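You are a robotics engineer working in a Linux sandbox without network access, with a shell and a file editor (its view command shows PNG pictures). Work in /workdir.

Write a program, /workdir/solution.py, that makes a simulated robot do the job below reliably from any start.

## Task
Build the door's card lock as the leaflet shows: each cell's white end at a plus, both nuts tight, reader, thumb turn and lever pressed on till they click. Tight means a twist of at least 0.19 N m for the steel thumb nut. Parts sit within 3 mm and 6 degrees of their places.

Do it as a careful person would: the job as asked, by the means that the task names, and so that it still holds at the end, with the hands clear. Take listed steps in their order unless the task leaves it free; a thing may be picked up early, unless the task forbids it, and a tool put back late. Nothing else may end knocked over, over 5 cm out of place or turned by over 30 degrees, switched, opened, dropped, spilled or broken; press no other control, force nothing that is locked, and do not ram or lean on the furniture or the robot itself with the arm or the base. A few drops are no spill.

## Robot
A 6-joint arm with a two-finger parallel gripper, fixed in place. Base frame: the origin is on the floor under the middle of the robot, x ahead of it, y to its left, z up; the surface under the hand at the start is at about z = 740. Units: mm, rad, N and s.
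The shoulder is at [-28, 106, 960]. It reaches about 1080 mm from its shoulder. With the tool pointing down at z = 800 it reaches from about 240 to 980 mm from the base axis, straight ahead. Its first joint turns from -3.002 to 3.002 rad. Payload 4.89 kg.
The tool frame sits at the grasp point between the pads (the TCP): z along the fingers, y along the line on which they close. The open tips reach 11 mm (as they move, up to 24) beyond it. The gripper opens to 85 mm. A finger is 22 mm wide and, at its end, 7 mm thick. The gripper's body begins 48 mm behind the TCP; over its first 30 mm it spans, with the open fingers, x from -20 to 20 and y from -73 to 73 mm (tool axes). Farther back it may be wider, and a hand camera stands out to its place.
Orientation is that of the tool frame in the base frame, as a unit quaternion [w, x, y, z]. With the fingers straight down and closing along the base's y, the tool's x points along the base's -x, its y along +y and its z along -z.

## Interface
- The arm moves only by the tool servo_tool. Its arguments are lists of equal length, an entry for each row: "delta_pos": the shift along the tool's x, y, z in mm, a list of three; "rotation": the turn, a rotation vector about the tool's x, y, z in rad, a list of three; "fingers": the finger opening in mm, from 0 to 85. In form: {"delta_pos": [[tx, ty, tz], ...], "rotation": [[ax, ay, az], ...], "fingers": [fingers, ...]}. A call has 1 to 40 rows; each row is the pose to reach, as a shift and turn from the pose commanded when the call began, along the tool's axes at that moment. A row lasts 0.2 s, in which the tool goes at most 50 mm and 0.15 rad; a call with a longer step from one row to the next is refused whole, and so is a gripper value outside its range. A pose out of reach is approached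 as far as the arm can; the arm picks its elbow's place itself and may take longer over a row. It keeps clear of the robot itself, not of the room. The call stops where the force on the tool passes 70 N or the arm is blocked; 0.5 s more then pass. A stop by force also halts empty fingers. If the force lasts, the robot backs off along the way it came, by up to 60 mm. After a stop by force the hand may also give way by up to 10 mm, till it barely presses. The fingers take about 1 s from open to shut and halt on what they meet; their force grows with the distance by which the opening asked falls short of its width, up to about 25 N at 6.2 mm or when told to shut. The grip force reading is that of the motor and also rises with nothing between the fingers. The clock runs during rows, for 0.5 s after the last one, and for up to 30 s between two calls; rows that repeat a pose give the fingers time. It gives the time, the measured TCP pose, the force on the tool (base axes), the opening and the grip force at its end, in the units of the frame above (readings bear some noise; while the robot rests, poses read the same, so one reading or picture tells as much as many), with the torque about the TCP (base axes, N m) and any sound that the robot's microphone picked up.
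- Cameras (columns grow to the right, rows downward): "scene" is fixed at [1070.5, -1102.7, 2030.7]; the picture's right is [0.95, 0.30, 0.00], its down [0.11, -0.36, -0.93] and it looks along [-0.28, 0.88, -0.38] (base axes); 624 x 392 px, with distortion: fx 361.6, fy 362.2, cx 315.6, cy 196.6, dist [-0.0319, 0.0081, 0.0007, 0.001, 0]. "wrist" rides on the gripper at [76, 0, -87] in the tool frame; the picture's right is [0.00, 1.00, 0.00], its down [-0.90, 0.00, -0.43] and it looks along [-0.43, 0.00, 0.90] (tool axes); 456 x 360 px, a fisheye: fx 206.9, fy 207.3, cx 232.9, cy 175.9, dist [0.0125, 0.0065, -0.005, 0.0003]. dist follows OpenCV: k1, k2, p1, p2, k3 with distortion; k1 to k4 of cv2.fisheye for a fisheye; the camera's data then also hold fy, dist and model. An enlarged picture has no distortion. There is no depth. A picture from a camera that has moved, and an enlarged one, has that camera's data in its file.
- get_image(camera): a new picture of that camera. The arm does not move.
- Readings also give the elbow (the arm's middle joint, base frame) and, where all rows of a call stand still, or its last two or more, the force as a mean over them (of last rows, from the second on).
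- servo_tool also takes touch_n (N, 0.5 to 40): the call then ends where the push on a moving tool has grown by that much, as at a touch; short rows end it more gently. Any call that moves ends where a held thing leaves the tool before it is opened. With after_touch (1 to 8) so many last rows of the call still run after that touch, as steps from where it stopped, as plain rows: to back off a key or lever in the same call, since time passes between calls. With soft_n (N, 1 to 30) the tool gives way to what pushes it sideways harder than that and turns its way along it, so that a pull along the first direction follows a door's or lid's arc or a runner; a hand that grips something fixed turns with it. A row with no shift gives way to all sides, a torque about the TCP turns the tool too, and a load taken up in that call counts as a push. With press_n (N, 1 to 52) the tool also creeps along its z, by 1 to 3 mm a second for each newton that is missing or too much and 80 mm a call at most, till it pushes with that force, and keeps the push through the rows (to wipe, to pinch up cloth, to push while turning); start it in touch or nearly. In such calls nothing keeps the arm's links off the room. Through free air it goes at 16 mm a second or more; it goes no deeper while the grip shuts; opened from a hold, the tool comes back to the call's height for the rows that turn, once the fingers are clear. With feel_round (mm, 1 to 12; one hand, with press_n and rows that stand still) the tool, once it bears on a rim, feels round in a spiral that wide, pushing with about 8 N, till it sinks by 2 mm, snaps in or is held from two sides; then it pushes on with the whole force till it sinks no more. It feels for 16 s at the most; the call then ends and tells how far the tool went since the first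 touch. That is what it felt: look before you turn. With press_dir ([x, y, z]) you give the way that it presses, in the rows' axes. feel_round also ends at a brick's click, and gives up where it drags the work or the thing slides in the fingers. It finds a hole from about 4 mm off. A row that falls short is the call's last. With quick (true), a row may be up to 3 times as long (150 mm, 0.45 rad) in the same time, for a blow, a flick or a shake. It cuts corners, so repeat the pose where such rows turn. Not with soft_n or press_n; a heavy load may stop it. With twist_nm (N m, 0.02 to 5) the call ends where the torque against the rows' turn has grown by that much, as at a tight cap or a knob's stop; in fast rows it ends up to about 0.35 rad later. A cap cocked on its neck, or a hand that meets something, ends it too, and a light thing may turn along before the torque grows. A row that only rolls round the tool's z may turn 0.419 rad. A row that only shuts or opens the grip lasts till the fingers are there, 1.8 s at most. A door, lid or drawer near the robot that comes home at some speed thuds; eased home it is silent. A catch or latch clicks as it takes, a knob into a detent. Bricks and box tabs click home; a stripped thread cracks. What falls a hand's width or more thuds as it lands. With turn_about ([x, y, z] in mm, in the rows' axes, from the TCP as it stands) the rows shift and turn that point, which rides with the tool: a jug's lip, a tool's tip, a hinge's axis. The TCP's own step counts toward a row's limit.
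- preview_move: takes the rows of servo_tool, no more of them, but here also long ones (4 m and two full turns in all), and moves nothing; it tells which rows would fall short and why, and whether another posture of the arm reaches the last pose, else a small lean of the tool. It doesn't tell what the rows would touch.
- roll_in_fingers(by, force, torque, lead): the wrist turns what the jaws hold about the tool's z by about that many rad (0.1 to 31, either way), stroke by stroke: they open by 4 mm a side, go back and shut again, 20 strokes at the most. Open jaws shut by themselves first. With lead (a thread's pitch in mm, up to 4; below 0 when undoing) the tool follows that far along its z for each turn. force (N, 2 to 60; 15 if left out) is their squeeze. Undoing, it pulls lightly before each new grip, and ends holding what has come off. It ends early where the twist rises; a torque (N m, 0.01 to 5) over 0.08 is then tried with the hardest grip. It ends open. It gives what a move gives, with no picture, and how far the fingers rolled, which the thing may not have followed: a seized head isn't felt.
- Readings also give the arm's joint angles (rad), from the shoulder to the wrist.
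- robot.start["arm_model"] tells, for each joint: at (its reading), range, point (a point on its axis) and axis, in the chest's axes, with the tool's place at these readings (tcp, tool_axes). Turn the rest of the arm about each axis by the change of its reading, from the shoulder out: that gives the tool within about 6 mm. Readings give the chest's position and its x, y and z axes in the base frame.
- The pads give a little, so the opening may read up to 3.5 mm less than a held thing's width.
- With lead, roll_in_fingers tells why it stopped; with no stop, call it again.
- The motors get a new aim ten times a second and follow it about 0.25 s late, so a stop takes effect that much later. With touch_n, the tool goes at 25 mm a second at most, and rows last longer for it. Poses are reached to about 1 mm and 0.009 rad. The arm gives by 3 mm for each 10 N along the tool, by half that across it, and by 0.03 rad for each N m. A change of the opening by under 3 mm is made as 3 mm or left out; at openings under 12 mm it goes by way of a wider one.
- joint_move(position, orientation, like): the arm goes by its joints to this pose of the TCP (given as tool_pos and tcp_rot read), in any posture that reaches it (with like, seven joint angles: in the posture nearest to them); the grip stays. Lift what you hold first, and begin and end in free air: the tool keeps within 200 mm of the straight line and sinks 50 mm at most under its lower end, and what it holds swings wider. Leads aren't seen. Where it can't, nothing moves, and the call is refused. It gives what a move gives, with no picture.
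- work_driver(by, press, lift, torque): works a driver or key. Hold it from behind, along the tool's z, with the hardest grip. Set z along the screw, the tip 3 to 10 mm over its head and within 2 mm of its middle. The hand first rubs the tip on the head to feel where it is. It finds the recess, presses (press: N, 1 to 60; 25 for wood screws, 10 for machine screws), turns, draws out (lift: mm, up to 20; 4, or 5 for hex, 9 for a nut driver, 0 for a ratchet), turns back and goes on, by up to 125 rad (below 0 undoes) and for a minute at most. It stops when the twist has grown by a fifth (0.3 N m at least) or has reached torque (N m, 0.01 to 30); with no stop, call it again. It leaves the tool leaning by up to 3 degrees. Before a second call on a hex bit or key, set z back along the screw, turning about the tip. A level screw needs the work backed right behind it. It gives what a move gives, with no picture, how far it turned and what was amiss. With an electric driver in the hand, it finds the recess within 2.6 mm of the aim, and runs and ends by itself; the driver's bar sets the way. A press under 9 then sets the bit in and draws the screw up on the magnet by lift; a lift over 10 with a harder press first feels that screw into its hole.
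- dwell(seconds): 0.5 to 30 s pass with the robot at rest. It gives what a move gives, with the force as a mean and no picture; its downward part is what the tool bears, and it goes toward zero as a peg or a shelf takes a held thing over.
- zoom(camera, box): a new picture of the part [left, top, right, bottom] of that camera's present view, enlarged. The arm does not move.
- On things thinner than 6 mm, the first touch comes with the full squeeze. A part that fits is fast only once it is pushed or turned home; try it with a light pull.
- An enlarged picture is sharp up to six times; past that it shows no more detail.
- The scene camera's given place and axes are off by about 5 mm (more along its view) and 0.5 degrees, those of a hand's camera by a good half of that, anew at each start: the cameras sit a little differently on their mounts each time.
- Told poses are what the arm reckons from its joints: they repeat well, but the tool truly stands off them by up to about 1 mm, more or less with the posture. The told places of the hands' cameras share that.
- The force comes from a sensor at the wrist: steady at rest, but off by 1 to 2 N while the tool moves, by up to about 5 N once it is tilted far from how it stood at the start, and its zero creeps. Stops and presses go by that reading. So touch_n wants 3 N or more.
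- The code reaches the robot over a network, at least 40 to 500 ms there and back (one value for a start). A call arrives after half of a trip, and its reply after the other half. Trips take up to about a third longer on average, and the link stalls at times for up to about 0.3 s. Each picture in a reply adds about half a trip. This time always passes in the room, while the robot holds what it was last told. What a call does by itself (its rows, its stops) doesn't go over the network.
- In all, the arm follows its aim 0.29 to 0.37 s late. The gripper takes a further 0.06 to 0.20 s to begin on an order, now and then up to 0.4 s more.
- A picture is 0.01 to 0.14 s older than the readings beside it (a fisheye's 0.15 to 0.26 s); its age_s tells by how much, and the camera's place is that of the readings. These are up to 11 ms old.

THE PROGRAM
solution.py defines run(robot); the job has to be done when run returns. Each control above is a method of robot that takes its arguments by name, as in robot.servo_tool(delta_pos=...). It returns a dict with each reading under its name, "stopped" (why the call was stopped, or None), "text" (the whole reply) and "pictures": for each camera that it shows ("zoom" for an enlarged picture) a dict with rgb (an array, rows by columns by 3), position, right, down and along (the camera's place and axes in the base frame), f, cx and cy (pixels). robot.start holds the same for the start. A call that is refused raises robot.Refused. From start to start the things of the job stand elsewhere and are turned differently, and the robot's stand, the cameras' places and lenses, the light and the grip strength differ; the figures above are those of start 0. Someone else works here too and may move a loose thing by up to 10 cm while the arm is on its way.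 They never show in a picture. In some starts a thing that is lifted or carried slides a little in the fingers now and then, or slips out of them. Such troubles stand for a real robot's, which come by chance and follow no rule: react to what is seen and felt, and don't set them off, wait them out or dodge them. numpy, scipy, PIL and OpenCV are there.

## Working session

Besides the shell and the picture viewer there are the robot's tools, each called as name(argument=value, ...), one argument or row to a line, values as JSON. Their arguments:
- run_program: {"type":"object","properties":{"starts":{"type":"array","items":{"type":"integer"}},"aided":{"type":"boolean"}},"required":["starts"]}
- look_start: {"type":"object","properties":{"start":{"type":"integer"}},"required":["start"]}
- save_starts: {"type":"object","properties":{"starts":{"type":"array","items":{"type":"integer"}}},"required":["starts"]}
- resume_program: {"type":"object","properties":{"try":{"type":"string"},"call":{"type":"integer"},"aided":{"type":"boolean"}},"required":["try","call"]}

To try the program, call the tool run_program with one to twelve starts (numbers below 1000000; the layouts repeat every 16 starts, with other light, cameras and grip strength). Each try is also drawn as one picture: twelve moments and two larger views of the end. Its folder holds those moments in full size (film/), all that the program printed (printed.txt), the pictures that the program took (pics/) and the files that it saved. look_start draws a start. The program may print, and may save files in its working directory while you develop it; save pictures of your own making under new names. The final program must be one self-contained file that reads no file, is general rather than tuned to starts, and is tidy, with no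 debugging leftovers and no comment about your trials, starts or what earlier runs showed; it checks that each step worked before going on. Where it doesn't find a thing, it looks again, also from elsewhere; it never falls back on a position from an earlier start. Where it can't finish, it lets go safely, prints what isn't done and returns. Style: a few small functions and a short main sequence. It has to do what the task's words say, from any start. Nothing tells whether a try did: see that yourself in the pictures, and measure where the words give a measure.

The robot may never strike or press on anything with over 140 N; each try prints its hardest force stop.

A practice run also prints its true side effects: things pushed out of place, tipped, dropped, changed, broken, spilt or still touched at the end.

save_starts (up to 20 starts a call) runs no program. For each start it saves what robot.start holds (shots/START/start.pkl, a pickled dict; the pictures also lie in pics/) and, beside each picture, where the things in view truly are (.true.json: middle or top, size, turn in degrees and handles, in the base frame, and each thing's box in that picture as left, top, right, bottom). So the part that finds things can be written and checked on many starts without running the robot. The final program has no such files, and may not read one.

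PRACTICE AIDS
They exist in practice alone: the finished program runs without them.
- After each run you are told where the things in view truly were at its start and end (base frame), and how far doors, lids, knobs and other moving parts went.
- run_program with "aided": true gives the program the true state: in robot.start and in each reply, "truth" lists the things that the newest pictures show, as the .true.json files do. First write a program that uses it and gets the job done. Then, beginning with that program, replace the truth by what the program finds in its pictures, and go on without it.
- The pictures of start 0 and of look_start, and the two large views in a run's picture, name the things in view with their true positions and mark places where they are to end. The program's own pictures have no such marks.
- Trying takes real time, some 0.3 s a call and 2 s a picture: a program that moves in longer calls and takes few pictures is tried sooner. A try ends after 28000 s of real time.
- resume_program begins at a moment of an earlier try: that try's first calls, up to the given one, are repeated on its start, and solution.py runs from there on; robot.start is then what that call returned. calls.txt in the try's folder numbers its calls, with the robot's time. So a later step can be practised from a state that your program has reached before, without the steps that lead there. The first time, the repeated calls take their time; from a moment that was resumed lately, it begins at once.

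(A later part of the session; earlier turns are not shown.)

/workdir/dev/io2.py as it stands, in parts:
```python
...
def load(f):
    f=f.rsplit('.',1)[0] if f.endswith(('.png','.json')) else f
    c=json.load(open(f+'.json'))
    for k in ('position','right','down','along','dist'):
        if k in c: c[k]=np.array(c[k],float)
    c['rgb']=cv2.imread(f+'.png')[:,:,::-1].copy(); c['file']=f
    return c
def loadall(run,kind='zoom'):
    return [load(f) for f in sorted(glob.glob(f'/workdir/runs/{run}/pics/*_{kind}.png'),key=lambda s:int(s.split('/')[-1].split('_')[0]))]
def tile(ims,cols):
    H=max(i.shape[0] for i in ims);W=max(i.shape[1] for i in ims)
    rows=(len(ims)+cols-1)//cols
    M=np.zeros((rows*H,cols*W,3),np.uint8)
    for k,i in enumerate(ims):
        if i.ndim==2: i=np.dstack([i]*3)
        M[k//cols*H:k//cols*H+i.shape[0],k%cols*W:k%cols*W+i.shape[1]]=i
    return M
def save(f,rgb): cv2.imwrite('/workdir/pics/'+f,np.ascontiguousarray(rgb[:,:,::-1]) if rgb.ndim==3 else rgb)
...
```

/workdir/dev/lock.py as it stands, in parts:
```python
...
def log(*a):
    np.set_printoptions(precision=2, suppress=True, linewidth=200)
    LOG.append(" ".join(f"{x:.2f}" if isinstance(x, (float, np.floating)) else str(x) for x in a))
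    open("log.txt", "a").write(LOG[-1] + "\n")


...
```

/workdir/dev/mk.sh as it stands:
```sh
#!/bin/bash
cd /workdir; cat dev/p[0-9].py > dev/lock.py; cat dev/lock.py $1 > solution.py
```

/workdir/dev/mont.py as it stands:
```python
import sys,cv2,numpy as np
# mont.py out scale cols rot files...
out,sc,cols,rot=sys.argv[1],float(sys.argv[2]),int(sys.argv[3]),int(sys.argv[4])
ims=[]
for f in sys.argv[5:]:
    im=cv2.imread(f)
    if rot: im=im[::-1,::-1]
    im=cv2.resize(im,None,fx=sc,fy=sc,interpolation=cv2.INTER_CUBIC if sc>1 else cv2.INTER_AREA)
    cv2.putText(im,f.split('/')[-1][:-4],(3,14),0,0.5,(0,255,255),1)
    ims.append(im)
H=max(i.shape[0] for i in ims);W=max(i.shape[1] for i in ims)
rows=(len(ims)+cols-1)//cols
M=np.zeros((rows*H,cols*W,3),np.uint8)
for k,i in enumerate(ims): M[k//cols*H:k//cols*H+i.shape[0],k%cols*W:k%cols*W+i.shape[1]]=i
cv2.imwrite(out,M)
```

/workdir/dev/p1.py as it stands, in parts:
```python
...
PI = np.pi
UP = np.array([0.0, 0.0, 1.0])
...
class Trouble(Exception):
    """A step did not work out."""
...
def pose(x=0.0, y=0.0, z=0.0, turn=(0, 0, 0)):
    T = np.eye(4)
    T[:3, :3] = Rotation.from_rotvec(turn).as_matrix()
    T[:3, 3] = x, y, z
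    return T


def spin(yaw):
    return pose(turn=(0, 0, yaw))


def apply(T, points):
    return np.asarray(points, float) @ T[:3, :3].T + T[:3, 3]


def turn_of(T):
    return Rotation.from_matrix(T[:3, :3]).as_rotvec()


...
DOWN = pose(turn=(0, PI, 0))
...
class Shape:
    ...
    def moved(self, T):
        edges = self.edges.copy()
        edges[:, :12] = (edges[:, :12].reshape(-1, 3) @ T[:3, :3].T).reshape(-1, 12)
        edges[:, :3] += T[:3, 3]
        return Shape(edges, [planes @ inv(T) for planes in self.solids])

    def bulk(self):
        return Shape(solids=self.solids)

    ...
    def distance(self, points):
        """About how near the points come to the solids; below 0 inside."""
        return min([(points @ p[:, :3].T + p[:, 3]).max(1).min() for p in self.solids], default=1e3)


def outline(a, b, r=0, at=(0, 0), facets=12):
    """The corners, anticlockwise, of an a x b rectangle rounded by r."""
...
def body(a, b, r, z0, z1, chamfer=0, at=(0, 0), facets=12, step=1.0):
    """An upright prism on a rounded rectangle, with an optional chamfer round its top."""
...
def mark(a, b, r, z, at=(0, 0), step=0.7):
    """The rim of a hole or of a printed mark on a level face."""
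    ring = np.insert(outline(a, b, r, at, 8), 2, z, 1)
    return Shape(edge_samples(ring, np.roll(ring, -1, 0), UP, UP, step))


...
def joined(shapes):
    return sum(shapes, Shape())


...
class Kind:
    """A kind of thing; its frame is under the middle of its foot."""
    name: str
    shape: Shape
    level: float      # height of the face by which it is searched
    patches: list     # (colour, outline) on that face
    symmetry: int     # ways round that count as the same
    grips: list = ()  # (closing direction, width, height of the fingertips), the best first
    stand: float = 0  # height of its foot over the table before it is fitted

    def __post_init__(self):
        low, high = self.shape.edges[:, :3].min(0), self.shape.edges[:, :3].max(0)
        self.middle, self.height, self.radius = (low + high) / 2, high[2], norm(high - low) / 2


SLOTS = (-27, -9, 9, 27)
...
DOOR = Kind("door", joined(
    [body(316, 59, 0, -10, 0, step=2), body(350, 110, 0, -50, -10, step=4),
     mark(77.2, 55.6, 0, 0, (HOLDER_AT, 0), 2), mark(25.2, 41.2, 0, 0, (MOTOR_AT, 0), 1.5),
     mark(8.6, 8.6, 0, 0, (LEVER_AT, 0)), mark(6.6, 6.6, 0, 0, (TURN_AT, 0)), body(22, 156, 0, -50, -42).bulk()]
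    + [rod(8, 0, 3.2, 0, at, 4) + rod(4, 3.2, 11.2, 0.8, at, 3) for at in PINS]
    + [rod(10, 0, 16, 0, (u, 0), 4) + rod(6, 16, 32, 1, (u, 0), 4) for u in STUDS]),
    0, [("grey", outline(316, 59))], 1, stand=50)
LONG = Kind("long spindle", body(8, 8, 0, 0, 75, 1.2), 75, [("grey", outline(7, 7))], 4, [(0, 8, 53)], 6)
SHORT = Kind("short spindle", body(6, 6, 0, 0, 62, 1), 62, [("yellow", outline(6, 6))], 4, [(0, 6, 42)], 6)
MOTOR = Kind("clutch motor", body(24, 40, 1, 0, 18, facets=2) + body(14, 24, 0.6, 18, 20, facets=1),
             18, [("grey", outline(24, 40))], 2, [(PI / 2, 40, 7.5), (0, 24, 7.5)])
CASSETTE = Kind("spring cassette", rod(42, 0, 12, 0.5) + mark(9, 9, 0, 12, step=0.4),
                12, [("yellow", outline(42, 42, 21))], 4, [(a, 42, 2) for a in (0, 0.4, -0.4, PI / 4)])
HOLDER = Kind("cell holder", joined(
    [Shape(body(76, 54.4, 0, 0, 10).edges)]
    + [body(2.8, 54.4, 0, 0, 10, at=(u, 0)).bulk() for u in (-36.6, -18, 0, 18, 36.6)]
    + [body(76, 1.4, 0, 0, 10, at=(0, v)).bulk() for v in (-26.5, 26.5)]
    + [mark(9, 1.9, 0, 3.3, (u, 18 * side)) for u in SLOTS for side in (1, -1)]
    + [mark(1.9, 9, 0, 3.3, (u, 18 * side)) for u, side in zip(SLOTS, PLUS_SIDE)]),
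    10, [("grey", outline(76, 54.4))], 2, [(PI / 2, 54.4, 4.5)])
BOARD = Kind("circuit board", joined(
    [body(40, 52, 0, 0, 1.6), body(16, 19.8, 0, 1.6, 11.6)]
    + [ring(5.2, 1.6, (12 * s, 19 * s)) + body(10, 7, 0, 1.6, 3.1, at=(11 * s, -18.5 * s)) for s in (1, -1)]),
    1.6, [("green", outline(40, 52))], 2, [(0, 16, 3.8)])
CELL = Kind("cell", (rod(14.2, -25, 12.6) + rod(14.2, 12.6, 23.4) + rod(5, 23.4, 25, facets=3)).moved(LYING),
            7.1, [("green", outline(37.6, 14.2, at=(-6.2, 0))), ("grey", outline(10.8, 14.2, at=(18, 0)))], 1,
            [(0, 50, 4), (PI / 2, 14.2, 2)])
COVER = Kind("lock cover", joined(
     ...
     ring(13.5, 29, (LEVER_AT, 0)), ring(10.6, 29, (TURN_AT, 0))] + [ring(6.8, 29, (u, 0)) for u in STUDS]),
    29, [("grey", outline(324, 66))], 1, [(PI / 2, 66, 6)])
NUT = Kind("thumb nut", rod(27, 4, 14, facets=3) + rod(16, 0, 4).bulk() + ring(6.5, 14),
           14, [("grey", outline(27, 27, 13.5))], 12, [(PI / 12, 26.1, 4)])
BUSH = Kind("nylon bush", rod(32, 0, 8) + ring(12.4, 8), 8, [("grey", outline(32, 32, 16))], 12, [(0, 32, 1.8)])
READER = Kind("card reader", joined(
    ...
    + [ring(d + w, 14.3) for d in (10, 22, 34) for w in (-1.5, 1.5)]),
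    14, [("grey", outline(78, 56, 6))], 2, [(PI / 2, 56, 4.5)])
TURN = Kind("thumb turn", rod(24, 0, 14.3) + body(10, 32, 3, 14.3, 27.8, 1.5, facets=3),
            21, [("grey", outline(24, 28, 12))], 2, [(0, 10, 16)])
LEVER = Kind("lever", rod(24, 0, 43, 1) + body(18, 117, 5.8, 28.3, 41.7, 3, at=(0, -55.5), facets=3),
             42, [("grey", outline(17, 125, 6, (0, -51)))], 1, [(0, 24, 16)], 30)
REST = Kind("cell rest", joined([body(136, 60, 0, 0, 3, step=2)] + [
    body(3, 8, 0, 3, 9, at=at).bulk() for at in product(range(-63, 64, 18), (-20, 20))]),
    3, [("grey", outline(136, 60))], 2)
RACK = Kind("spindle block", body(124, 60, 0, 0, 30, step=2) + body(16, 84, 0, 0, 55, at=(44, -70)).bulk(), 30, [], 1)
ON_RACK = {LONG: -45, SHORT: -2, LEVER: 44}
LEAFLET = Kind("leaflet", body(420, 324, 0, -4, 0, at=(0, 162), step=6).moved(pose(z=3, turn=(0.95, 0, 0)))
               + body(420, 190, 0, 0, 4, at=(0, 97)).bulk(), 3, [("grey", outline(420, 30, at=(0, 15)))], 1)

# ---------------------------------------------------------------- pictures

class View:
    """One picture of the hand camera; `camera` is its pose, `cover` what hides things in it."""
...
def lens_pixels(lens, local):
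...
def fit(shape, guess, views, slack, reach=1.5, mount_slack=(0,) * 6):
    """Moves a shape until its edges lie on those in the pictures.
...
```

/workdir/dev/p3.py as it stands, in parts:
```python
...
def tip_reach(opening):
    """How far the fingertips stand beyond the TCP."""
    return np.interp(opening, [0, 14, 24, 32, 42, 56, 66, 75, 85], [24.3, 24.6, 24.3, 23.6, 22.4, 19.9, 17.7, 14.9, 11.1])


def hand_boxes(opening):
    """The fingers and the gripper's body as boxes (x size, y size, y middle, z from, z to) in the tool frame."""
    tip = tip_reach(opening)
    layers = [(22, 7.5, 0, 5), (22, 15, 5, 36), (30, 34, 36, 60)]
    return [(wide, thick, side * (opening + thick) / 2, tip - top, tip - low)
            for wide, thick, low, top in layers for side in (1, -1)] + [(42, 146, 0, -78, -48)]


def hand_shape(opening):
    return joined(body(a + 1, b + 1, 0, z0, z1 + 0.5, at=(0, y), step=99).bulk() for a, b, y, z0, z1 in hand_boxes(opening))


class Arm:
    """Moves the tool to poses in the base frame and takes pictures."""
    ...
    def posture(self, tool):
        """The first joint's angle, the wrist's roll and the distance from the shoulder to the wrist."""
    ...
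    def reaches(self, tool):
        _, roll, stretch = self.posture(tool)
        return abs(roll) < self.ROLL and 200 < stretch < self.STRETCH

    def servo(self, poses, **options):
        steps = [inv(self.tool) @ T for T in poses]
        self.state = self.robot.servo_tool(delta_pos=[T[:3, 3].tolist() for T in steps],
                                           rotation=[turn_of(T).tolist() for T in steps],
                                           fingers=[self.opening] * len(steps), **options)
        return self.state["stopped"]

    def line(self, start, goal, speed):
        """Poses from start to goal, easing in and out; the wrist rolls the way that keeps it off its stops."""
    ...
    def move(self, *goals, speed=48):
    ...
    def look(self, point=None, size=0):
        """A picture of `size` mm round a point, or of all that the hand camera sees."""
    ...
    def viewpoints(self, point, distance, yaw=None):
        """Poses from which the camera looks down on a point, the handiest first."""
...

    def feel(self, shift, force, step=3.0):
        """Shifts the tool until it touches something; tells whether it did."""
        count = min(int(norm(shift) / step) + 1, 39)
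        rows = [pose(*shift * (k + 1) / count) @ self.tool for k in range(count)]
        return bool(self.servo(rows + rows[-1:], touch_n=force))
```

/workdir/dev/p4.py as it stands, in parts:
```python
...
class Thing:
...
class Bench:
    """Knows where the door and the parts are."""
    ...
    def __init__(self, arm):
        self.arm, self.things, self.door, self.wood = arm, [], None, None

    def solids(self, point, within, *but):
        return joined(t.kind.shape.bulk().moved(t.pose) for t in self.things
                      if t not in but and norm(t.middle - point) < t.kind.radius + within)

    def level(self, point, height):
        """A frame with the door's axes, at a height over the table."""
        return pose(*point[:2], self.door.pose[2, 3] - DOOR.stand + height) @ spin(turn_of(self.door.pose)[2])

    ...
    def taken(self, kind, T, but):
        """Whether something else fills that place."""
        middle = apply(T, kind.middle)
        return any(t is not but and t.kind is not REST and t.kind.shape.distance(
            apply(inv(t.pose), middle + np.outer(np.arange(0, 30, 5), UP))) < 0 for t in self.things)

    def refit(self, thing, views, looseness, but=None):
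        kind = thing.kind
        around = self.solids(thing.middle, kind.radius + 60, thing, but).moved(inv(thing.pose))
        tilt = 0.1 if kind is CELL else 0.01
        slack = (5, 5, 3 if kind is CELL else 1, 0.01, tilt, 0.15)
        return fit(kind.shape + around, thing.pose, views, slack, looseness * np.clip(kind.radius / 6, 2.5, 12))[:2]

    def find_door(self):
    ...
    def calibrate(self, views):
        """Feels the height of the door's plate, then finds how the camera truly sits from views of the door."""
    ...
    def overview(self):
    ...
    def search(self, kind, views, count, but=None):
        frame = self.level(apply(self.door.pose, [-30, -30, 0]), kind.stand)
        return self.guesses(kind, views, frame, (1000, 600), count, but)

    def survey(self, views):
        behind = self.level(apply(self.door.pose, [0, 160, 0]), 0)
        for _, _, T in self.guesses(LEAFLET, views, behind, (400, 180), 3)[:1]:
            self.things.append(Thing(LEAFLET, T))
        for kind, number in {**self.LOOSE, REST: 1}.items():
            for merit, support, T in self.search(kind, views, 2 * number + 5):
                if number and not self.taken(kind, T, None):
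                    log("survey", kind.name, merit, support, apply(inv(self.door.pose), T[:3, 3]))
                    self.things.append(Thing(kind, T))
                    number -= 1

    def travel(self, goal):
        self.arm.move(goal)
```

```bash
cd /workdir && python - <<'EOF'
s=open('dev/p1.py').read()
a=s.index('LEAFLET = Kind'); b=s.index('# ---------------------------------------------------------------- pictures')
s=s[:a]+'''LEAFLET = Kind("leaflet", (body(420, 324, 0, -4, 0, at=(0, 162), step=6) + body(420, 324, 0, -150, 0, at=(0, 162)).bulk())
               .moved(pose(z=3, turn=(0.95, 0, 0))), 3, [("grey", outline(420, 30, at=(0, 15)))], 1)


'''+s[b:]
s=s.replace("(closing direction, width, height of the fingertips), the best first","(closing direction, width, height of the fingertips, shift to the side), the best first")
s=s.replace("[(0, 8, 53)]","[(0, 8, 53, 0)]").replace("[(0, 6, 42)]","[(0, 6, 42, 0)]").replace("[(PI / 2, 40, 7.5), (0, 24, 7.5)]","[(PI / 2, 40, 7.5, 0), (0, 24, 7.5, 0)]")
s=s.replace("(a, 42, 2) for","(a, 42, 2, 0) for").replace("(PI / 2, 54.4, 4.5)","(PI / 2, 54.4, 6, 0)").replace("(0, 16, 3.8)","(0, 16, 3.8, 0)")
s=s.replace("[(0, 50, 4), (PI / 2, 14.2, 2)]","[(0, 50, 3.5, s) for s in (0, 6, -6)] + [(PI / 2, 14.2, 2, s) for s in (0, 12, -12)]")
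s=s.replace("(PI / 2, 66, 6)","(PI / 2, 66, 6, 0)").replace("(PI / 12, 26.1, 4)","(PI / 12, 26.1, 4, 0)").replace("(0, 32, 1.8)","(0, 32, 1.8, 0)").replace("(PI / 2, 56, 4.5)","(PI / 2, 56, 4.5, 0)").replace("(0, 10, 16)","(0, 10, 16, 0)").replace("(0, 24, 16)","(0, 24, 16, 0)")
open('dev/p1.py','w').write(s)

s=open('dev/p3.py').read()
s=s.replace('''def hand_shape(opening):''','''def hand_points(opening, fine):
    """Points all over the fingers, the gripper, its camera and the wrist, in the tool frame."""
    boxes = [(0, *box, fine * (1 + k // 2)) for k, box in enumerate(hand_boxes(opening))]
    boxes += [(58, 76, 44, 0, -115, -68, 20), (0, 100, 100, 0, -250, -78, 30)]
    return np.vstack([list(product(*(np.linspace(low, high, int((high - low) / step) + 2) for low, high in
                                     ((x - a / 2, x + a / 2), (y - b / 2, y + b / 2), (z0, z1)))))
                      for x, a, b, y, z0, z1, step in boxes])


def hand_shape(opening):''')
s=s.replace('''    def feel(self''','''    def grip(self, opening):
        self.opening = float(opening)
        self.servo([self.tool] * 3)
        return self.state["grip_width"]

    def feel(self''')
open('dev/p3.py','w').write(s)

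s=open('dev/p4.py').read()
s=s[:s.index('    def travel(')]+'''    def travel(self, goal):
        """Goes up, over and down, just high enough to pass everything."""
        arm = self.arm
        points = hand_points(max(arm.opening, arm.state["grip_width"]), 12)
        if self.held:
            points = np.vstack([points, apply(self.in_hand, self.held.kind.shape.edges[::5, :3])])
        for height in np.arange(45, 330, 15):
            ends = [pose(z=max(0, self.table + height - apply(T, points)[:, 2].min())) @ T for T in (arm.tool, goal)]
            if all(self.solids(T[:3, 3], 230, self.held).distance(apply(T, points)) > 10 for T in arm.line(*ends, 30)):
                break
        arm.move(*ends, goal)

    def look_down(self, point, distance, size, yaw=None):
        points = hand_points(self.arm.opening, 12)
        for tool in self.arm.viewpoints(point, distance, yaw):
            if self.solids(tool[:3, 3], 230).distance(apply(tool, points)) > 15:
                self.travel(tool)
                return self.arm.look(point, size)
        raise Trouble("there is no room to look from")

    def inspect(self, thing, guess, yaw=None):
        """Looks closely for a thing near a guess; gives the picture if it is there."""
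        kind, middle = thing.kind, apply(guess, thing.kind.middle)
        view = self.look_down(middle, max(200 + self.table + 60 - middle[2], 2 * kind.radius), 2 * kind.radius + 60, yaw)
        T, support = self.refit(Thing(kind, guess), [view], 1, thing)
        log("inspect", kind.name, support, (inv(guess) @ T)[:3, 3])
        if support < 0.75:
            frame = self.level(guess[:2, 3], guess[2, 3] - self.table)
            for _, other_support, other in self.guesses(kind, [view], frame, (50, 50), 3, thing)[:1]:
                log("   again", other_support, (inv(guess) @ other)[:3, 3])
                if other_support > support:
                    T, support = other, other_support
        if support > 0.5:
            thing.pose = T
            return view

    def locate(self, thing, yaw=None):
        """Finds a loose thing: where it was, round that place, or anywhere on the bench."""
        def guesses():
            yield thing.pose
            view = self.look_down(thing.middle, 420, 350)
            frame = self.level(thing.pose[:2, 3], thing.kind.stand)
            yield from (T for _, _, T in self.guesses(thing.kind, [view], frame, (260, 260), 6, thing)[:2])
            yield from (T for _, _, T in self.search(thing.kind, self.overview(), 9, thing)[:4])

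        for guess in guesses():
            view = self.inspect(thing, guess, yaw)
            if view:
                return view
        raise Trouble(f"the {thing.kind.name} was not found")
'''
s=s.replace('''self.arm, self.things, self.door, self.wood = arm, [], None, None
''','''self.arm, self.things, self.door, self.wood = arm, [], None, None
        self.held, self.in_hand = None, None

    @property
    def table(self):
        return self.door.pose[2, 3] - DOOR.stand
''').replace("self.door.pose[2, 3] - DOOR.stand + height","self.table + height")
s=s.replace('''                    number -= 1
''','''                    number -= 1
        for lever in [t for t in self.things if t.kind is LEVER]:
            self.locate(lever)
            rack = lever.pose @ pose(-ON_RACK[LEVER], 0, -LEVER.stand)
            self.things += [Thing(RACK, rack)] + [Thing(k, rack @ pose(ON_RACK[k], 0, k.stand)) for k in (LONG, SHORT)]
''')
s=s.replace("t.kind is not REST and","t.kind not in (REST, RACK) and")
open('dev/p4.py','w').write(s)
EOF
cat > dev/p5.py <<'EOF'


# ---------------------------------------------------------------- picking and placing

@dataclass
class Grasp:
    tool: np.ndarray   # the tool's pose in the thing's frame
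    width: float
    seat: np.ndarray   # where the thing is then taken


def raised(T, height):
    return pose(z=height) @ T


def grasps_of(kind):
    """All the ways to hold a kind of thing: (cost, the tool's pose in its frame, width, is it by a first-choice side)."""
    ways = np.lcm(kind.symmetry, 2)
    for (rank, (angle, width, tips, side)), way, lean in product(enumerate(kind.grips), range(ways), np.arange(-6, 7) * 0.12):
        corner = side - 7 * np.clip(lean / 0.24, -1, 1)
        tool = (pose(z=tips + (11 - abs(corner)) * abs(np.sin(lean))) @ spin(angle - PI / 2 + 2 * PI * way / ways) @ DOWN
                @ pose(turn=(0, lean, 0)) @ pose(-corner, 0, -tip_reach(width - 2)))
        yield 0.5 * rank + 8 * abs(lean), tool, width


def room(bench, thing, tool, opening):
    """How far the hand stays from everything but the thing."""
    if not (bench.arm.reaches(tool) and bench.arm.reaches(raised(tool, 100))):
        return -1
    points = apply(tool, hand_points(opening, 3))
    if points[:, 2].min() < bench.table + 0.5:
        return -1
    return bench.solids(tool[:3, 3], 200, thing).distance(points)


def choose_grasp(bench, thing, seats, widths=None):
    """The grasp with most room and least lean that serves both where the thing lies and at one of the seats."""
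    best, least = None, np.inf
    for cost, tool, width in sorted(grasps_of(thing.kind), key=lambda g: g[0]):
        if cost > least:
            break
        here = room(bench, thing, thing.pose @ tool, width + 9)
        if here < 1 or (widths and width not in widths):
            continue
        for seat in seats:
            rolls = [abs(bench.arm.posture(T @ tool)[1]) for T in (thing.pose, seat)]
            total = cost + max(0, 5 - here) + 0.1 * sum(rolls) + max(0, max(rolls) - 2.5)
            if total < least:
                there = room(bench, thing, raised(seat, 2) @ tool, width + 5)
                total += max(0, 2 - there)
                if there > 0.3 and total < least:
                    best, least = Grasp(tool, width, seat), total
    return best


def pick(bench, thing, grasp, overhead):
    arm, kind = bench.arm, thing.kind
    arm.opening = grasp.width + 9
    above = kind.height - apply(grasp.tool, [0, 0, tip_reach(grasp.width)])[2] + 15
    bench.travel(raised(thing.pose @ grasp.tool, above))
    view = arm.look(thing.middle, 2 * kind.radius + 25)
    T, _ = bench.refit(thing, [overhead, view], 0.7)
    support = fit(kind.shape + bench.solids(thing.middle, 80, thing).moved(inv(T)), T, [view], (0.3,) * 3 + (0.003,) * 3, 0)[1]
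    log("pregrasp", kind.name, support, (inv(thing.pose) @ T)[:3, 3], "z", T[2, 3] - bench.table)
    if support < 0.4:
        raise Trouble(f"the {kind.name} is not where it was")
    thing.pose = T
    goal = T @ grasp.tool
    arm.move(raised(goal, above - 8))
    if arm.feel(goal[:3, 3] - arm.tool[:3, 3], 6):
        raise Trouble(f"the fingers met something beside the {kind.name}")
    log("   at", (inv(goal) @ arm.tool)[:3, 3])
    width = arm.grip(0)
    log("   grip", width, grasp.width, arm.state["force"], (inv(goal) @ arm.tool)[:3, 3])
    if not grasp.width - 4.5 < width < grasp.width + 2:
        raise Trouble(f"the {kind.name} is not in the fingers")
    bench.held, bench.in_hand = thing, inv(arm.tool) @ T
    arm.move(raised(arm.tool, 40), speed=20)
    check_hold(bench)


def check_hold(bench):
    """Measures how the held thing sits in the fingers; gives the picture."""
    arm, kind = bench.arm, bench.held.kind
    view = arm.look(apply(arm.tool @ bench.in_hand, kind.middle), 2 * kind.radius + 30)
    shape = kind.shape.moved(bench.in_hand)
    for slack, reach in (((3, 1, 3, 0.03, 0.1, 0.05), 3), ((0.4, 1, 0.3, 0.01, 0.01, 0.03), 1.5)):
        T, support, _ = fit(shape, arm.tool, [view], slack, reach)
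        slip = inv(arm.tool) @ T
        log("   hold", support, slip[:3, 3], np.degrees(turn_of(slip)), arm.state["grip_width"])
        if norm(slip[:3, 3]) > 1.8 or norm(turn_of(slip)) > 0.05:
            break
    if support < 0.35:
        raise Trouble(f"the {kind.name} is not seen in the fingers")
    bench.in_hand = slip @ bench.in_hand
    return view


def door_drift(bench, views):
    """The shift that takes the door and what is on it to where the pictures show them."""
    door = bench.door.pose
    for view in views:
        if bench.held:
            view.cover = view.cover + bench.held.kind.shape.bulk().moved(bench.arm.tool @ bench.in_hand)
    lock = joined(t.kind.shape.moved(inv(door) @ t.pose) for t in bench.things if t.fitted)
    T, support, _ = fit(lock, door, views, (1, 1, 0.5, 0.001, 0.001, 0.004), 2)
    log("   drift", support, (inv(door) @ T)[:3, 3], np.degrees(turn_of(inv(door) @ T)[2]))
    return T @ inv(door)


def insert(bench, seat, entry, drop, extra=1.0):
    arm = bench.arm
    bench.travel(raised(seat, entry + 12) @ inv(bench.in_hand))
    view = check_hold(bench)
    seat = door_drift(bench, [view]) @ seat
    arm.move(raised(seat, entry + 2.5) @ inv(bench.in_hand), speed=10)
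    log("   over", (inv(seat) @ arm.tool @ bench.in_hand)[:3, 3], np.degrees(turn_of(inv(seat) @ arm.tool @ bench.in_hand)))
    touched = arm.feel(-(entry + 2.5 - drop + extra) * UP, 6, 1.5)
    log("   down", touched, (inv(seat) @ arm.tool @ bench.in_hand)[:3, 3], arm.state["force"], arm.state.get("sound"))
    return seat


def release(bench, width):
    arm, thing = bench.arm, bench.held
    thing.pose = arm.tool @ bench.in_hand
    arm.grip(width + 6)
    bench.held = None
    arm.move(raised(arm.tool, 45), speed=25)


def verify(bench, thing, seat):
    arm, kind = bench.arm, thing.kind
    view = arm.look(apply(seat, kind.middle), 2 * kind.radius + 60)
    thing.fitted = False
    view.cover = view.cover + kind.shape.bulk().moved(seat)
    drift = door_drift(bench, [view])
    view.cover = hand_shape(arm.state["grip_width"]).moved(arm.tool) + bench.solids(seat[:3, 3], 100, thing).moved(drift)
    T, support, _ = fit(kind.shape, drift @ seat, [view], (1, 1, 2, 0.03, 0.03, 0.05), 3)
    thing.pose, thing.fitted = inv(drift) @ T, True
    log("   verify", support, (inv(seat) @ thing.pose)[:3, 3], np.degrees(turn_of(inv(seat) @ thing.pose)))
EOF
cat > dev/e2.py <<'EOF'


def run(robot):
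    arm = Arm(robot)
    bench = Bench(arm)
    bench.calibrate(bench.find_door())
    bench.survey(bench.overview())
    door = bench.door.pose
    try:
      for kind, at, entry in ((LONG, pose(56, 0, -28), 28), (SHORT, pose(106, 0, -28), 28), (MOTOR, pose(12, 0, -5), 5),
                            (CASSETTE, pose(56, 0, 0), 47), (HOLDER, pose(-92, 0, -4), 4), (BOARD, pose(-28, 0, 3.2), 8)):
        thing = [t for t in bench.things if t.kind is kind][0]
        seats = [door @ at @ spin(2 * PI * k / kind.symmetry) for k in range(kind.symmetry)]
        view = bench.locate(thing)
        grasp = choose_grasp(bench, thing, seats)
        pick(bench, thing, grasp, view)
        if kind is LONG:
            t = arm.tool[:3, 3] + [0, 0, 60]
            c = robot.start["pictures"]["scene"]
            uv = lens_pixels(c, apply(inv(View(c).told), [t]))[0]
            robot.zoom(camera="scene", box=[uv[0] - 35, uv[1] - 35, uv[0] + 35, uv[1] + 35])
        seat = insert(bench, grasp.seat, entry, 0, 8)
        z = (inv(seat) @ arm.tool @ bench.in_hand)[2, 3]
        release(bench, grasp.width)
        verify(bench, thing, raised(grasp.seat, z))
    except Trouble as t:
        log("TROUBLE", t)
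EOF
dev/mk.sh dev/e2.py; python -c "import sys; sys.path.insert(0,'dev'); import lock"
```

```text
(no output)
```

run_program(
  starts=[7],
)

```text
start 7: the program ran to its end; ended at 309 s after 116 calls; force stops 0; side effects: lock holder is still touched; picture: runs/013_start7/film.png
truly, at the start (base frame, mm): long spindle middle [694.0, -336.0, 783.0], turned -81.0 degrees; short spindle middle [701.0, -379.0, 777.0], turned -81.0 degrees; spring cassette middle [530.0, -405.0, 746.0], turned 114.0 degrees; clutch motor middle [533.0, -283.0, 750.0], turned 72.0 degrees; circuit board middle [508.0, 255.0, 746.0], turned -172.0 degrees; cell holder middle [503.0, 151.0, 745.0], turned 75.0 degrees; green cell middle [651.0, 199.0, 747.0], turned -55.0 degrees; green cell middle [809.0, 199.0, 747.0], turned 26.0 degrees; green cell middle [714.0, 93.0, 747.0], turned -180.0 degrees; green cell middle [793.0, 77.0, 747.0], turned 131.0 degrees; lock cover middle [495.0, -71.0, 754.0], turned -88.0 degrees; nylon bush middle [584.0, 145.0, 744.0], turned -75.0 degrees; steel thumb nut middle [628.0, 72.0, 747.0], turned 137.0 degrees; steel thumb nut middle [600.0, -125.0, 747.0], turned -66.0 degrees; card reader middle [448.0, -413.0, 747.0], turned -87.0 degrees; thumb turn middle [611.0, -253.0, 754.0], turned 83.0 degrees
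truly, at the end (base frame, mm): short spindle middle [799.0, -184.0, 755.0], turned -93.0 degrees; spring cassette middle [716.0, -146.0, 796.0], turned 90.0 degrees; clutch motor middle [715.0, -102.0, 793.0], turned 90.0 degrees; circuit board middle [508.0, 255.0, 746.0], turned -172.0 degrees; cell holder middle [713.0, 0.0, 807.0], turned -90.0 degrees; green cell middle [651.0, 199.0, 747.0], turned -55.0 degrees; green cell middle [809.0, 199.0, 747.0], turned 26.0 degrees; green cell middle [714.0, 93.0, 747.0], turned -180.0 degrees; green cell middle [793.0, 77.0, 747.0], turned 131.0 degrees; lock cover middle [495.0, -71.0, 754.0], turned -88.0 degrees; nylon bush middle [584.0, 145.0, 744.0], turned -75.0 degrees; steel thumb nut middle [628.0, 72.0, 747.0], turned 137.0 degrees; steel thumb nut middle [600.0, -125.0, 747.0], turned -66.0 degrees; card reader middle [448.0, -413.0, 747.0], turned -87.0 degrees; thumb turn middle [611.0, -253.0, 754.0], turned 83.0 degrees; lever handle middle [657.0, -432.0, 791.0], turned -81.0 degrees
```

```bash
cd /workdir; grep -v survey runs/013_start7/log.txt; tail -8 runs/013_start7/calls.txt | cut -c1-200
```

```text
door 0 0.68 0.81 [713.69 -92.06 789.13]
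calib 0.89 [714.23 -91.37 790.  ] [-0.   -0.   -1.57] [-1.35  1.41 -0.62] [0.78 3.19 3.84]
inspect lever 0.74 [ 0.15 -0.1  -0.21]
   again 0.74 [ 0.1  -0.16 -0.26]
inspect long spindle 0.93 [0.08 0.43 0.18]
pregrasp long spindle 0.87 [ 0.32 -0.41  0.35] z 6.32
   at [-0.76  0.34 -0.25]
   grip 8.20 8 [0.5, 0.0, 0.4] [-0.78  0.44 -0.35]
   hold 0.93 [-0.39 -1.29  0.94] [-0.9   0.12 -0.68] 8.20
   hold 0.93 [ 0.21 -1.33  0.15] [-0.89 -0.08 -0.3 ] 8.20
   hold 0.95 [-0.46 -0.03  3.32] [ 0.08  0.73 -0.1 ] 8.20
   drift 0.95 [ 0.1   0.17 -0.16] 0.02
   over [ 0.71 -0.11 30.32] [ 0.06 -0.09 -0.02]
   down True [ 2.   -0.06 -4.68] [0.7, 0.2, 0.8] None
   drift 0.94 [ 0.03  0.17 -0.19] 0.02
   verify 0.90 [0.29 0.52 0.93] [ 0.56  0.75 -0.15]
inspect short spindle 0.80 [0.11 0.17 0.19]
pregrasp short spindle 0.90 [0.12 0.08 0.23] z 6.28
   at [-0.05 -0.18 -0.24]
   grip 6.10 6 [1.4, 0.0, 0.7] [-0.11  0.12 -0.34]
   hold 0.89 [-1.98 -1.7   3.03] [-0.82  1.25 -0.88] 6.10
   hold 0.88 [ 0.55 -0.07 -1.48] [0.2  1.16 0.5 ] 6.10
   hold 0.83 [ 0.09 -0.03 -0.08] [0.23 0.94 0.22] 6.10
   drift 0.82 [ 0.17  0.25 -0.09] 0.02
   over [-0.48 -0.74 30.95] [-0.29  0.37  0.16]
   down True [-0.77 -0.54 25.75] [0.3, 0.3, 1.1] None
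   drift 0.84 [0.21 0.16 0.02] 0.03
   verify 0.26 [-0.44  0.07  0.02] [ 0.04 -0.19  0.03]
inspect clutch motor 0.92 [0.28 0.77 0.52]
pregrasp clutch motor 0.92 [ 0.08  0.   -0.18] z 0.17
   at [ 0.15  0.18 -0.35]
   grip 40.10 40 [0.7, -1.1, 2.9] [ 0.27 -0.07 -0.65]
   hold 0.80 [-0.58 -0.55  1.28] [ 0.48 -1.58  0.4 ] 40.10
   hold 0.70 [ 0.09 -0.58 -0.01] [ 0.02 -0.42  0.08] 40.10
   hold 0.74 [-0.1  -0.59  1.22] [ 0.42 -1.03  0.33] 40.10
   hold 0.61 [ 0.43 -0.62  0.16] [ 0.04 -0.03  0.16] 40.10
   drift 0.54 [-0.16 -0.17 -0.11] -0.46
   over [-0.19  0.26  7.43] [ 0.14 -0.11  0.32]
   down True [-0.48  0.16 -1.67] [0.6, -0.2, 1.0] None
   drift 0.70 [ 0.05  0.15 -0.1 ] 0.05
   verify 0.83 [-0.25  0.45 -0.04] [-0.15  0.37 -0.02]
inspect spring cassette 0.75 [-0.41 -0.15 -0.05]
   again 0.75 [-0.42 -0.16 -0.05]
pregrasp spring cassette 0.81 [0.11 0.15 0.86] z 0.41
   at [-0.51  0.16  0.14]
   grip 42.20 42 [0.4, 0.1, 3.2] [-0.64  0.21 -0.16]
   hold 0.90 [-0.66 -1.36  0.71] [ 0.08 -0.87 -0.17] 42.20
   hold 0.86 [-0.36 -1.41  0.09] [ 0.04 -0.28 -0.14] 42.20
   hold 0.92 [-0.9   0.54  0.8 ] [-0.11 -0.95 -0.03] 42.20
   hold 0.85 [-0.54  0.54  0.03] [-0.1  -0.23 -0.2 ] 42.20
   drift 0.72 [ 0.24  0.11 -0.13] 0.04
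   over [-0.56  0.07 49.09] [ 0.03 -0.2  -0.08]
   down True [-0.37  0.37  0.19] [0.0, -0.4, 0.5] None
   drift 0.74 [-0.17 -0.11 -0.06] 0.01
   verify 0.75 [-0.26  0.53 -0.12] [ 0.03 -0.12 -0.59]
inspect cell holder 1.00 [-0.14  0.13  0.5 ]
pregrasp cell holder 0.96 [-0.01  0.01 -0.39] z -0.09
   at [-0.41  0.03  0.05]
   grip 54.40 54.40 [-0.5, -0.6, 0.3] [-0.41  0.03 -0.05]
   hold 0.92 [-0.4   0.74  0.2 ] [-0.27  0.01 -0.02] 54.40
   hold 0.93 [-0.33  0.75  0.07] [-0.2   0.06 -0.01] 54.40
   hold 0.36 [ 1.13 -0.32 -0.96] [ 0.21  0.23 -0.04] 54.40
   hold 0.28 [ 0.25 -0.32 -0.02] [0.22 0.11 0.24] 54.40
TROUBLE the cell holder is not seen in the fingers
109 291.0 s servo_tool
110 293.1 s servo_tool
111 295.2 s servo_tool
112 297.3 s servo_tool
113 297.8 s zoom
114 304.3 s servo_tool
115 308.0 s servo_tool
116 308.5 s zoom
```

```bash
cd /workdir && ls runs/013_start7/pics | grep png | tr '\n' ' ' | tail -c 500; python - <<'EOF'
import sys; sys.path.insert(0,'dev')
from io2 import *
P=loadall('013_start7'); print([(p['file'][-8:-5],round(p['f'])) for p in P[16:]])
sel=[P[i] for i in (18,19,20,21,25,26,30,31,35,36,39,40)]
save('m.png',tile([p['rgb'][::-1,::-1] if i!=1 else p['rgb'] for i,p in enumerate(sel)],4))
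EOF
```

```text
m.png 017_zoom.png 021_zoom.png 024_zoom.png 027_zoom.png 030_zoom.png 032_zoom.png 035_zoom.png 037_zoom.png 040_zoom.png 043_zoom.png 045_zoom.png 048_zoom.png 051_zoom.png 053_zoom.png 056_zoom.png 062_zoom.png 063_zoom.png 066_zoom.png 072_zoom.png 074_zoom.png 077_zoom.png 083_zoom.png 086_zoom.png 091_zoom.png 094_zoom.png 096_zoom.png 102_zoom.png 104_zoom.png 110_zoom.png 113_zoom.png 115_zoom.png 121_zoom.png 123_zoom.png 129_zoom.png 131_zoom.png 135_zoom.png 140_zoom.png 144_zoom.png [('053', 557), ('056', 798), ('062', 600), ('063', 1394), ('066', 601), ('072', 607), ('074', 647), ('077', 896), ('083', 673), ('086', 690), ('091', 667), ('094', 811), ('096', 907), ('102', 697), ('104', 697), ('110', 681), ('113', 758), ('115', 771), ('121', 601), ('123', 602), ('129', 613), ('131', 580), ('135', 528), ('140', 428), ('144', 428)]
```

```bash
cd /workdir && P=runs/013_start7/pics; python dev/mont.py pics/m.png 0.85 4 1 $P/062_zoom.png $P/066_zoom.png $P/083_zoom.png $P/086_zoom.png $P/104_zoom.png $P/123_zoom.png $P/144_zoom.png; python - <<'EOF'
import cv2
m=cv2.imread('/workdir/pics/m.png'); s=cv2.resize(cv2.imread('/workdir/runs/013_start7/pics/063_zoom.png'),(388,388)); m[-388:,-388:]=s; cv2.imwrite('/workdir/pics/m.png',m)
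EOF
```

```text
(no output)
```

View /workdir/pics/m.png

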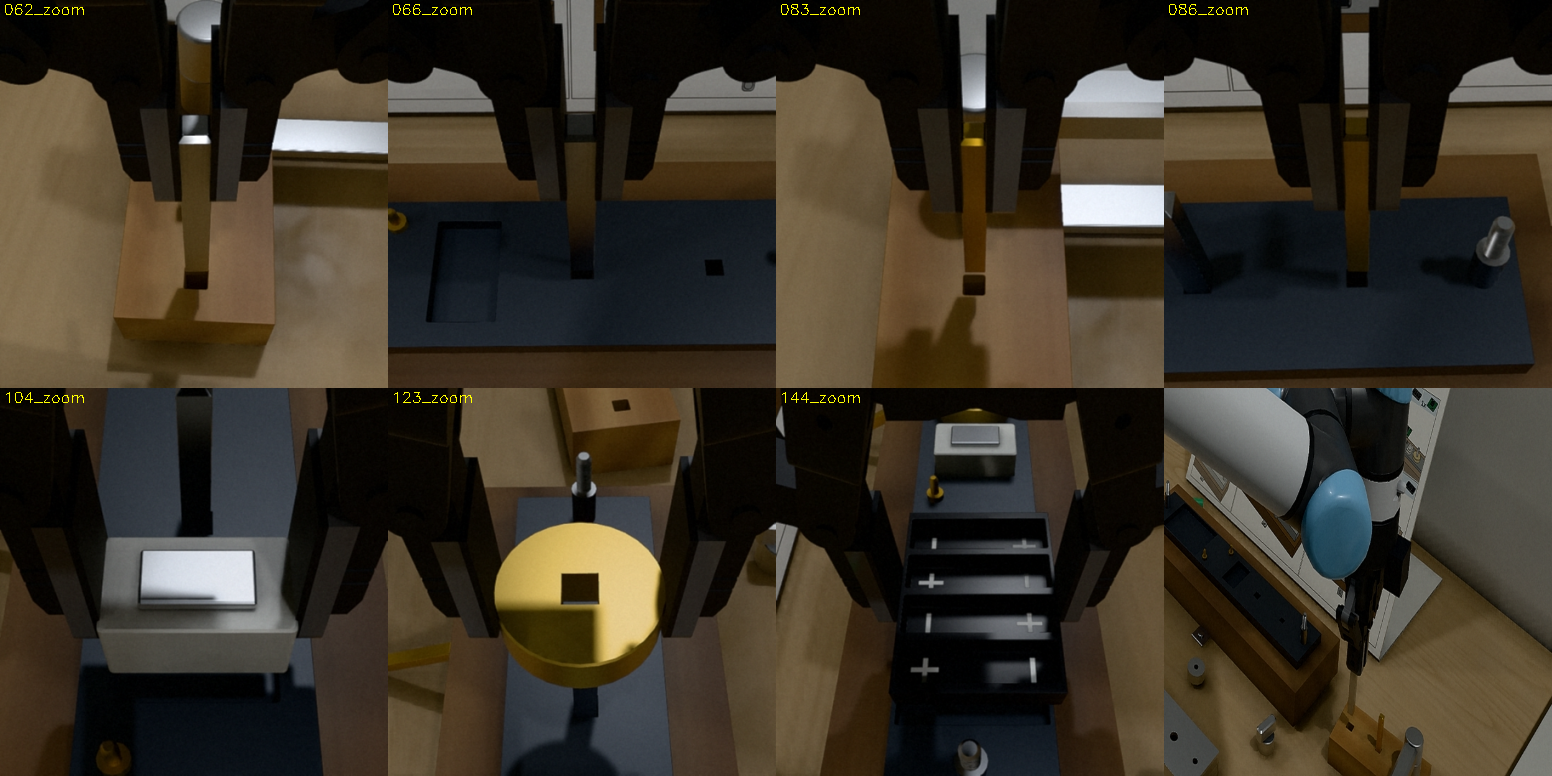

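```bash
cd /workdir
cat > dev/p9.py <<'EOF'


def log(*a):
    np.set_printoptions(precision=2, suppress=True, linewidth=200)
    open("log.txt", "a").write(" ".join(f"{x:.2f}" if isinstance(x, (float, np.floating)) else str(x) for x in a) + "\n")


class Spy:
    def __init__(self, robot, calls=0):
        self.robot, self.start, self.calls, self.Refused, self.truth = robot, robot.start, calls, robot.Refused, {}

    def __getattr__(self, name):
        def call(**k):
            self.calls += 1
            r = getattr(self.robot, name)(**k)
            if r.get("truth"):
                self.truth = r["truth"]
            t = r["text"]
            extra = [l for l in t.split("\n") if not l.startswith(("clock", "tool_pos", "tcp_rot", "force", "ft_torque", "grip_", "joint", "elbow", "chest", "mean force"))]
            open("texts.txt", "a").write(f"{self.calls} {name} {[(a, b) for a, b in k.items() if a not in ('delta_pos', 'rotation', 'fingers', 'box')]} {r.get('tool_pos')} {r.get('force')} {r.get('ft_torque')} {r.get('grip_width')} {' | '.join(extra)[:500] if name not in ('zoom', 'get_image') else ''}\n")
            return r
        return call


def checkpoint(bench, name, **more):
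    import pickle
    arm = bench.arm
    spy = arm.robot
    K = {id(v): k for k, v in globals().items() if isinstance(v, Kind)}
    pickle.dump(dict(calls=spy.calls, state={k: v for k, v in arm.state.items() if k != "pictures"}, lens=arm.lens, mount=arm.mount, mount_error=arm.mount_error, opening=arm.opening, wood=bench.wood,
                     things=[(K[id(t.kind)], t.pose, t.fitted) for t in bench.things], held=bench.things.index(bench.held) if bench.held else None,
                     in_hand=bench.in_hand, more=more), open(f"cp_{name}.pkl", "wb"))
    log("CHECKPOINT", name, "call", spy.calls)


def restore(robot, path):
    import pickle
    d = pickle.load(open(path, "rb"))
    arm = Arm.__new__(Arm)
    arm.robot, arm.state, arm.lens, arm.mount, arm.mount_error, arm.opening = Spy(robot, d["calls"]), d["state"], d["lens"], d["mount"], d["mount_error"], d["opening"]
    if "tool_pos" in robot.start:
        arm.state = robot.start
    bench = Bench(arm)
    bench.wood, bench.things = d["wood"], [Thing(globals()[k], T, f) for k, T, f in d["things"]]
    bench.door, bench.in_hand = bench.things[0], d["in_hand"]
    bench.held = None if d["held"] is None else bench.things[d["held"]]
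    return bench, d["more"]
EOF
python - <<'EOF'
s=open('dev/p1.py').read()
s=s.replace("[(0, 8, 53, 0)]","[(0, 8, 36, 0)]").replace("[(0, 6, 42, 0)]","[(0, 6, 36, 0)]").replace("[(PI / 2, 40, 7.5, 0), (0, 24, 7.5, 0)]","[(PI / 2, 40, 9, 0), (0, 24, 9, 0)]")
s=s.replace('''    + [body(2.8, 54.4''','''    + [mark(15.2, 51.6, 0, 10, (u, 0), 2) for u in SLOTS]
    + [body(2.8, 54.4''')
open('dev/p1.py','w').write(s)
s=open('dev/p5.py').read()
a=s.index("    for slack, reach in (((3, 1, 3"); b=s.index("    if support < 0.35:")
s=s[:a]+'''    fits = [fit(shape, arm.tool, [view], slack, reach)[:2] for slack, reach in
            (((0.3, 1, 0.2, 0.01, 0.005, 0.03), 2), ((3, 1, 3, 0.03, 0.1, 0.05), 4))]
    for T, support in fits:
        slip = inv(arm.tool) @ T
        log("   hold", support, slip[:3, 3], np.degrees(turn_of(slip)), arm.state["grip_width"], (slip @ bench.in_hand)[1, 3])
    T, support = fits[int(fits[1][1] > fits[0][1] + 0.15)]
    slip = inv(arm.tool) @ T
'''+s[b:]
s=s.replace("if support < 0.35:","if support < 0.2:")
s=s.replace("def insert(bench, seat, entry, drop, extra=1.0):","def insert(bench, seat, entry, drop, extra=1.0, off=(0, 0)):")
s=s.replace("arm.move(raised(seat, entry + 2.5) @ inv(bench.in_hand), speed=10)","arm.move(raised(seat @ pose(*off), entry + 2.5) @ inv(bench.in_hand), speed=10)")
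s=s.replace('''arm.state.get("sound"))
''','''arm.state.get("sound"))
    if (inv(seat) @ arm.tool @ bench.in_hand)[2, 3] > entry - 3:
        checkpoint(bench, bench.held.kind.name.replace(" ", "_") + "_blocked", seat=seat)
        arm.servo([arm.tool] * 3, press_n=10, feel_round=3)
        log("   felt", (inv(seat) @ arm.tool @ bench.in_hand)[:3, 3], arm.state["force"], arm.state["clock"])
''')
open('dev/p5.py','w').write(s)
s=open('dev/e2.py').read()
s=s.replace("Arm(robot)","Arm(Spy(robot))").replace("-28), 28)","-32), 32)").replace("pose(12, 0, -5), 5","pose(12, 0, -7), 7").replace("pose(-92, 0, -4), 4","pose(-92, 0, -7), 7").replace("pose(56, 0, 0), 47","pose(56, 0, 0), 43")
a=s.index("        if kind is LONG:"); b=s.index("        seat = insert")
s=s[:a]+s[b:]
s=s.replace("entry, 0, 8)","entry, 0, 8, (1.4, 1.0))").replace("        view = bench.locate","        checkpoint(bench, kind.name.replace(' ', '_'))\n        view = bench.locate")
s+='''    checkpoint(bench, "end")
'''
open('dev/e2.py','w').write(s)
EOF
dev/mk.sh dev/e2.py; python -c "import sys; sys.path.insert(0,'dev'); import lock"
```

```text
(no output)
```

run_program(
  starts=[7],
)

```text
start 7: the program ran to its end; ended at 386 s after 140 calls; force stops 0; side effects: none; picture: runs/014_start7/film.png
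truly, at the start (base frame, mm): long spindle middle [694.0, -336.0, 783.0], turned -81.0 degrees; short spindle middle [701.0, -379.0, 777.0], turned -81.0 degrees; spring cassette middle [530.0, -405.0, 746.0], turned 114.0 degrees; clutch motor middle [533.0, -283.0, 750.0], turned 72.0 degrees; circuit board middle [508.0, 255.0, 746.0], turned -172.0 degrees; cell holder middle [503.0, 151.0, 745.0], turned 75.0 degrees; green cell middle [651.0, 199.0, 747.0], turned -55.0 degrees; green cell middle [809.0, 199.0, 747.0], turned 26.0 degrees; green cell middle [714.0, 93.0, 747.0], turned -180.0 degrees; green cell middle [793.0, 77.0, 747.0], turned 131.0 degrees; lock cover middle [495.0, -71.0, 754.0], turned -88.0 degrees; nylon bush middle [584.0, 145.0, 744.0], turned -75.0 degrees; steel thumb nut middle [628.0, 72.0, 747.0], turned 137.0 degrees; steel thumb nut middle [600.0, -125.0, 747.0], turned -66.0 degrees; card reader middle [448.0, -413.0, 747.0], turned -87.0 degrees; thumb turn middle [611.0, -253.0, 754.0], turned 83.0 degrees
truly, at the end (base frame, mm): long spindle middle [716.0, -145.0, 798.0], turned 0.0 degrees; short spindle middle [715.0, -196.0, 791.0], turned 0.0 degrees; spring cassette middle [716.0, -145.0, 796.0], turned 90.0 degrees; clutch motor middle [715.0, -101.0, 793.0], turned 90.0 degrees; circuit board middle [714.0, -61.0, 799.0], turned 90.0 degrees; cell holder middle [715.0, -2.0, 792.0], turned -90.0 degrees; green cell middle [651.0, 199.0, 747.0], turned -55.0 degrees; green cell middle [809.0, 199.0, 747.0], turned 26.0 degrees; green cell middle [793.0, 77.0, 747.0], turned 131.0 degrees; lock cover middle [495.0, -71.0, 754.0], turned -88.0 degrees; nylon bush middle [584.0, 145.0, 744.0], turned -75.0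 degrees; steel thumb nut middle [628.0, 72.0, 747.0], turned 137.0 degrees; steel thumb nut middle [600.0, -125.0, 747.0], turned -66.0 degrees; card reader middle [448.0, -413.0, 747.0], turned -87.0 degrees; thumb turn middle [611.0, -253.0, 754.0], turned 83.0 degrees; lever handle middle [657.0, -432.0, 791.0], turned -81.0 degrees
```

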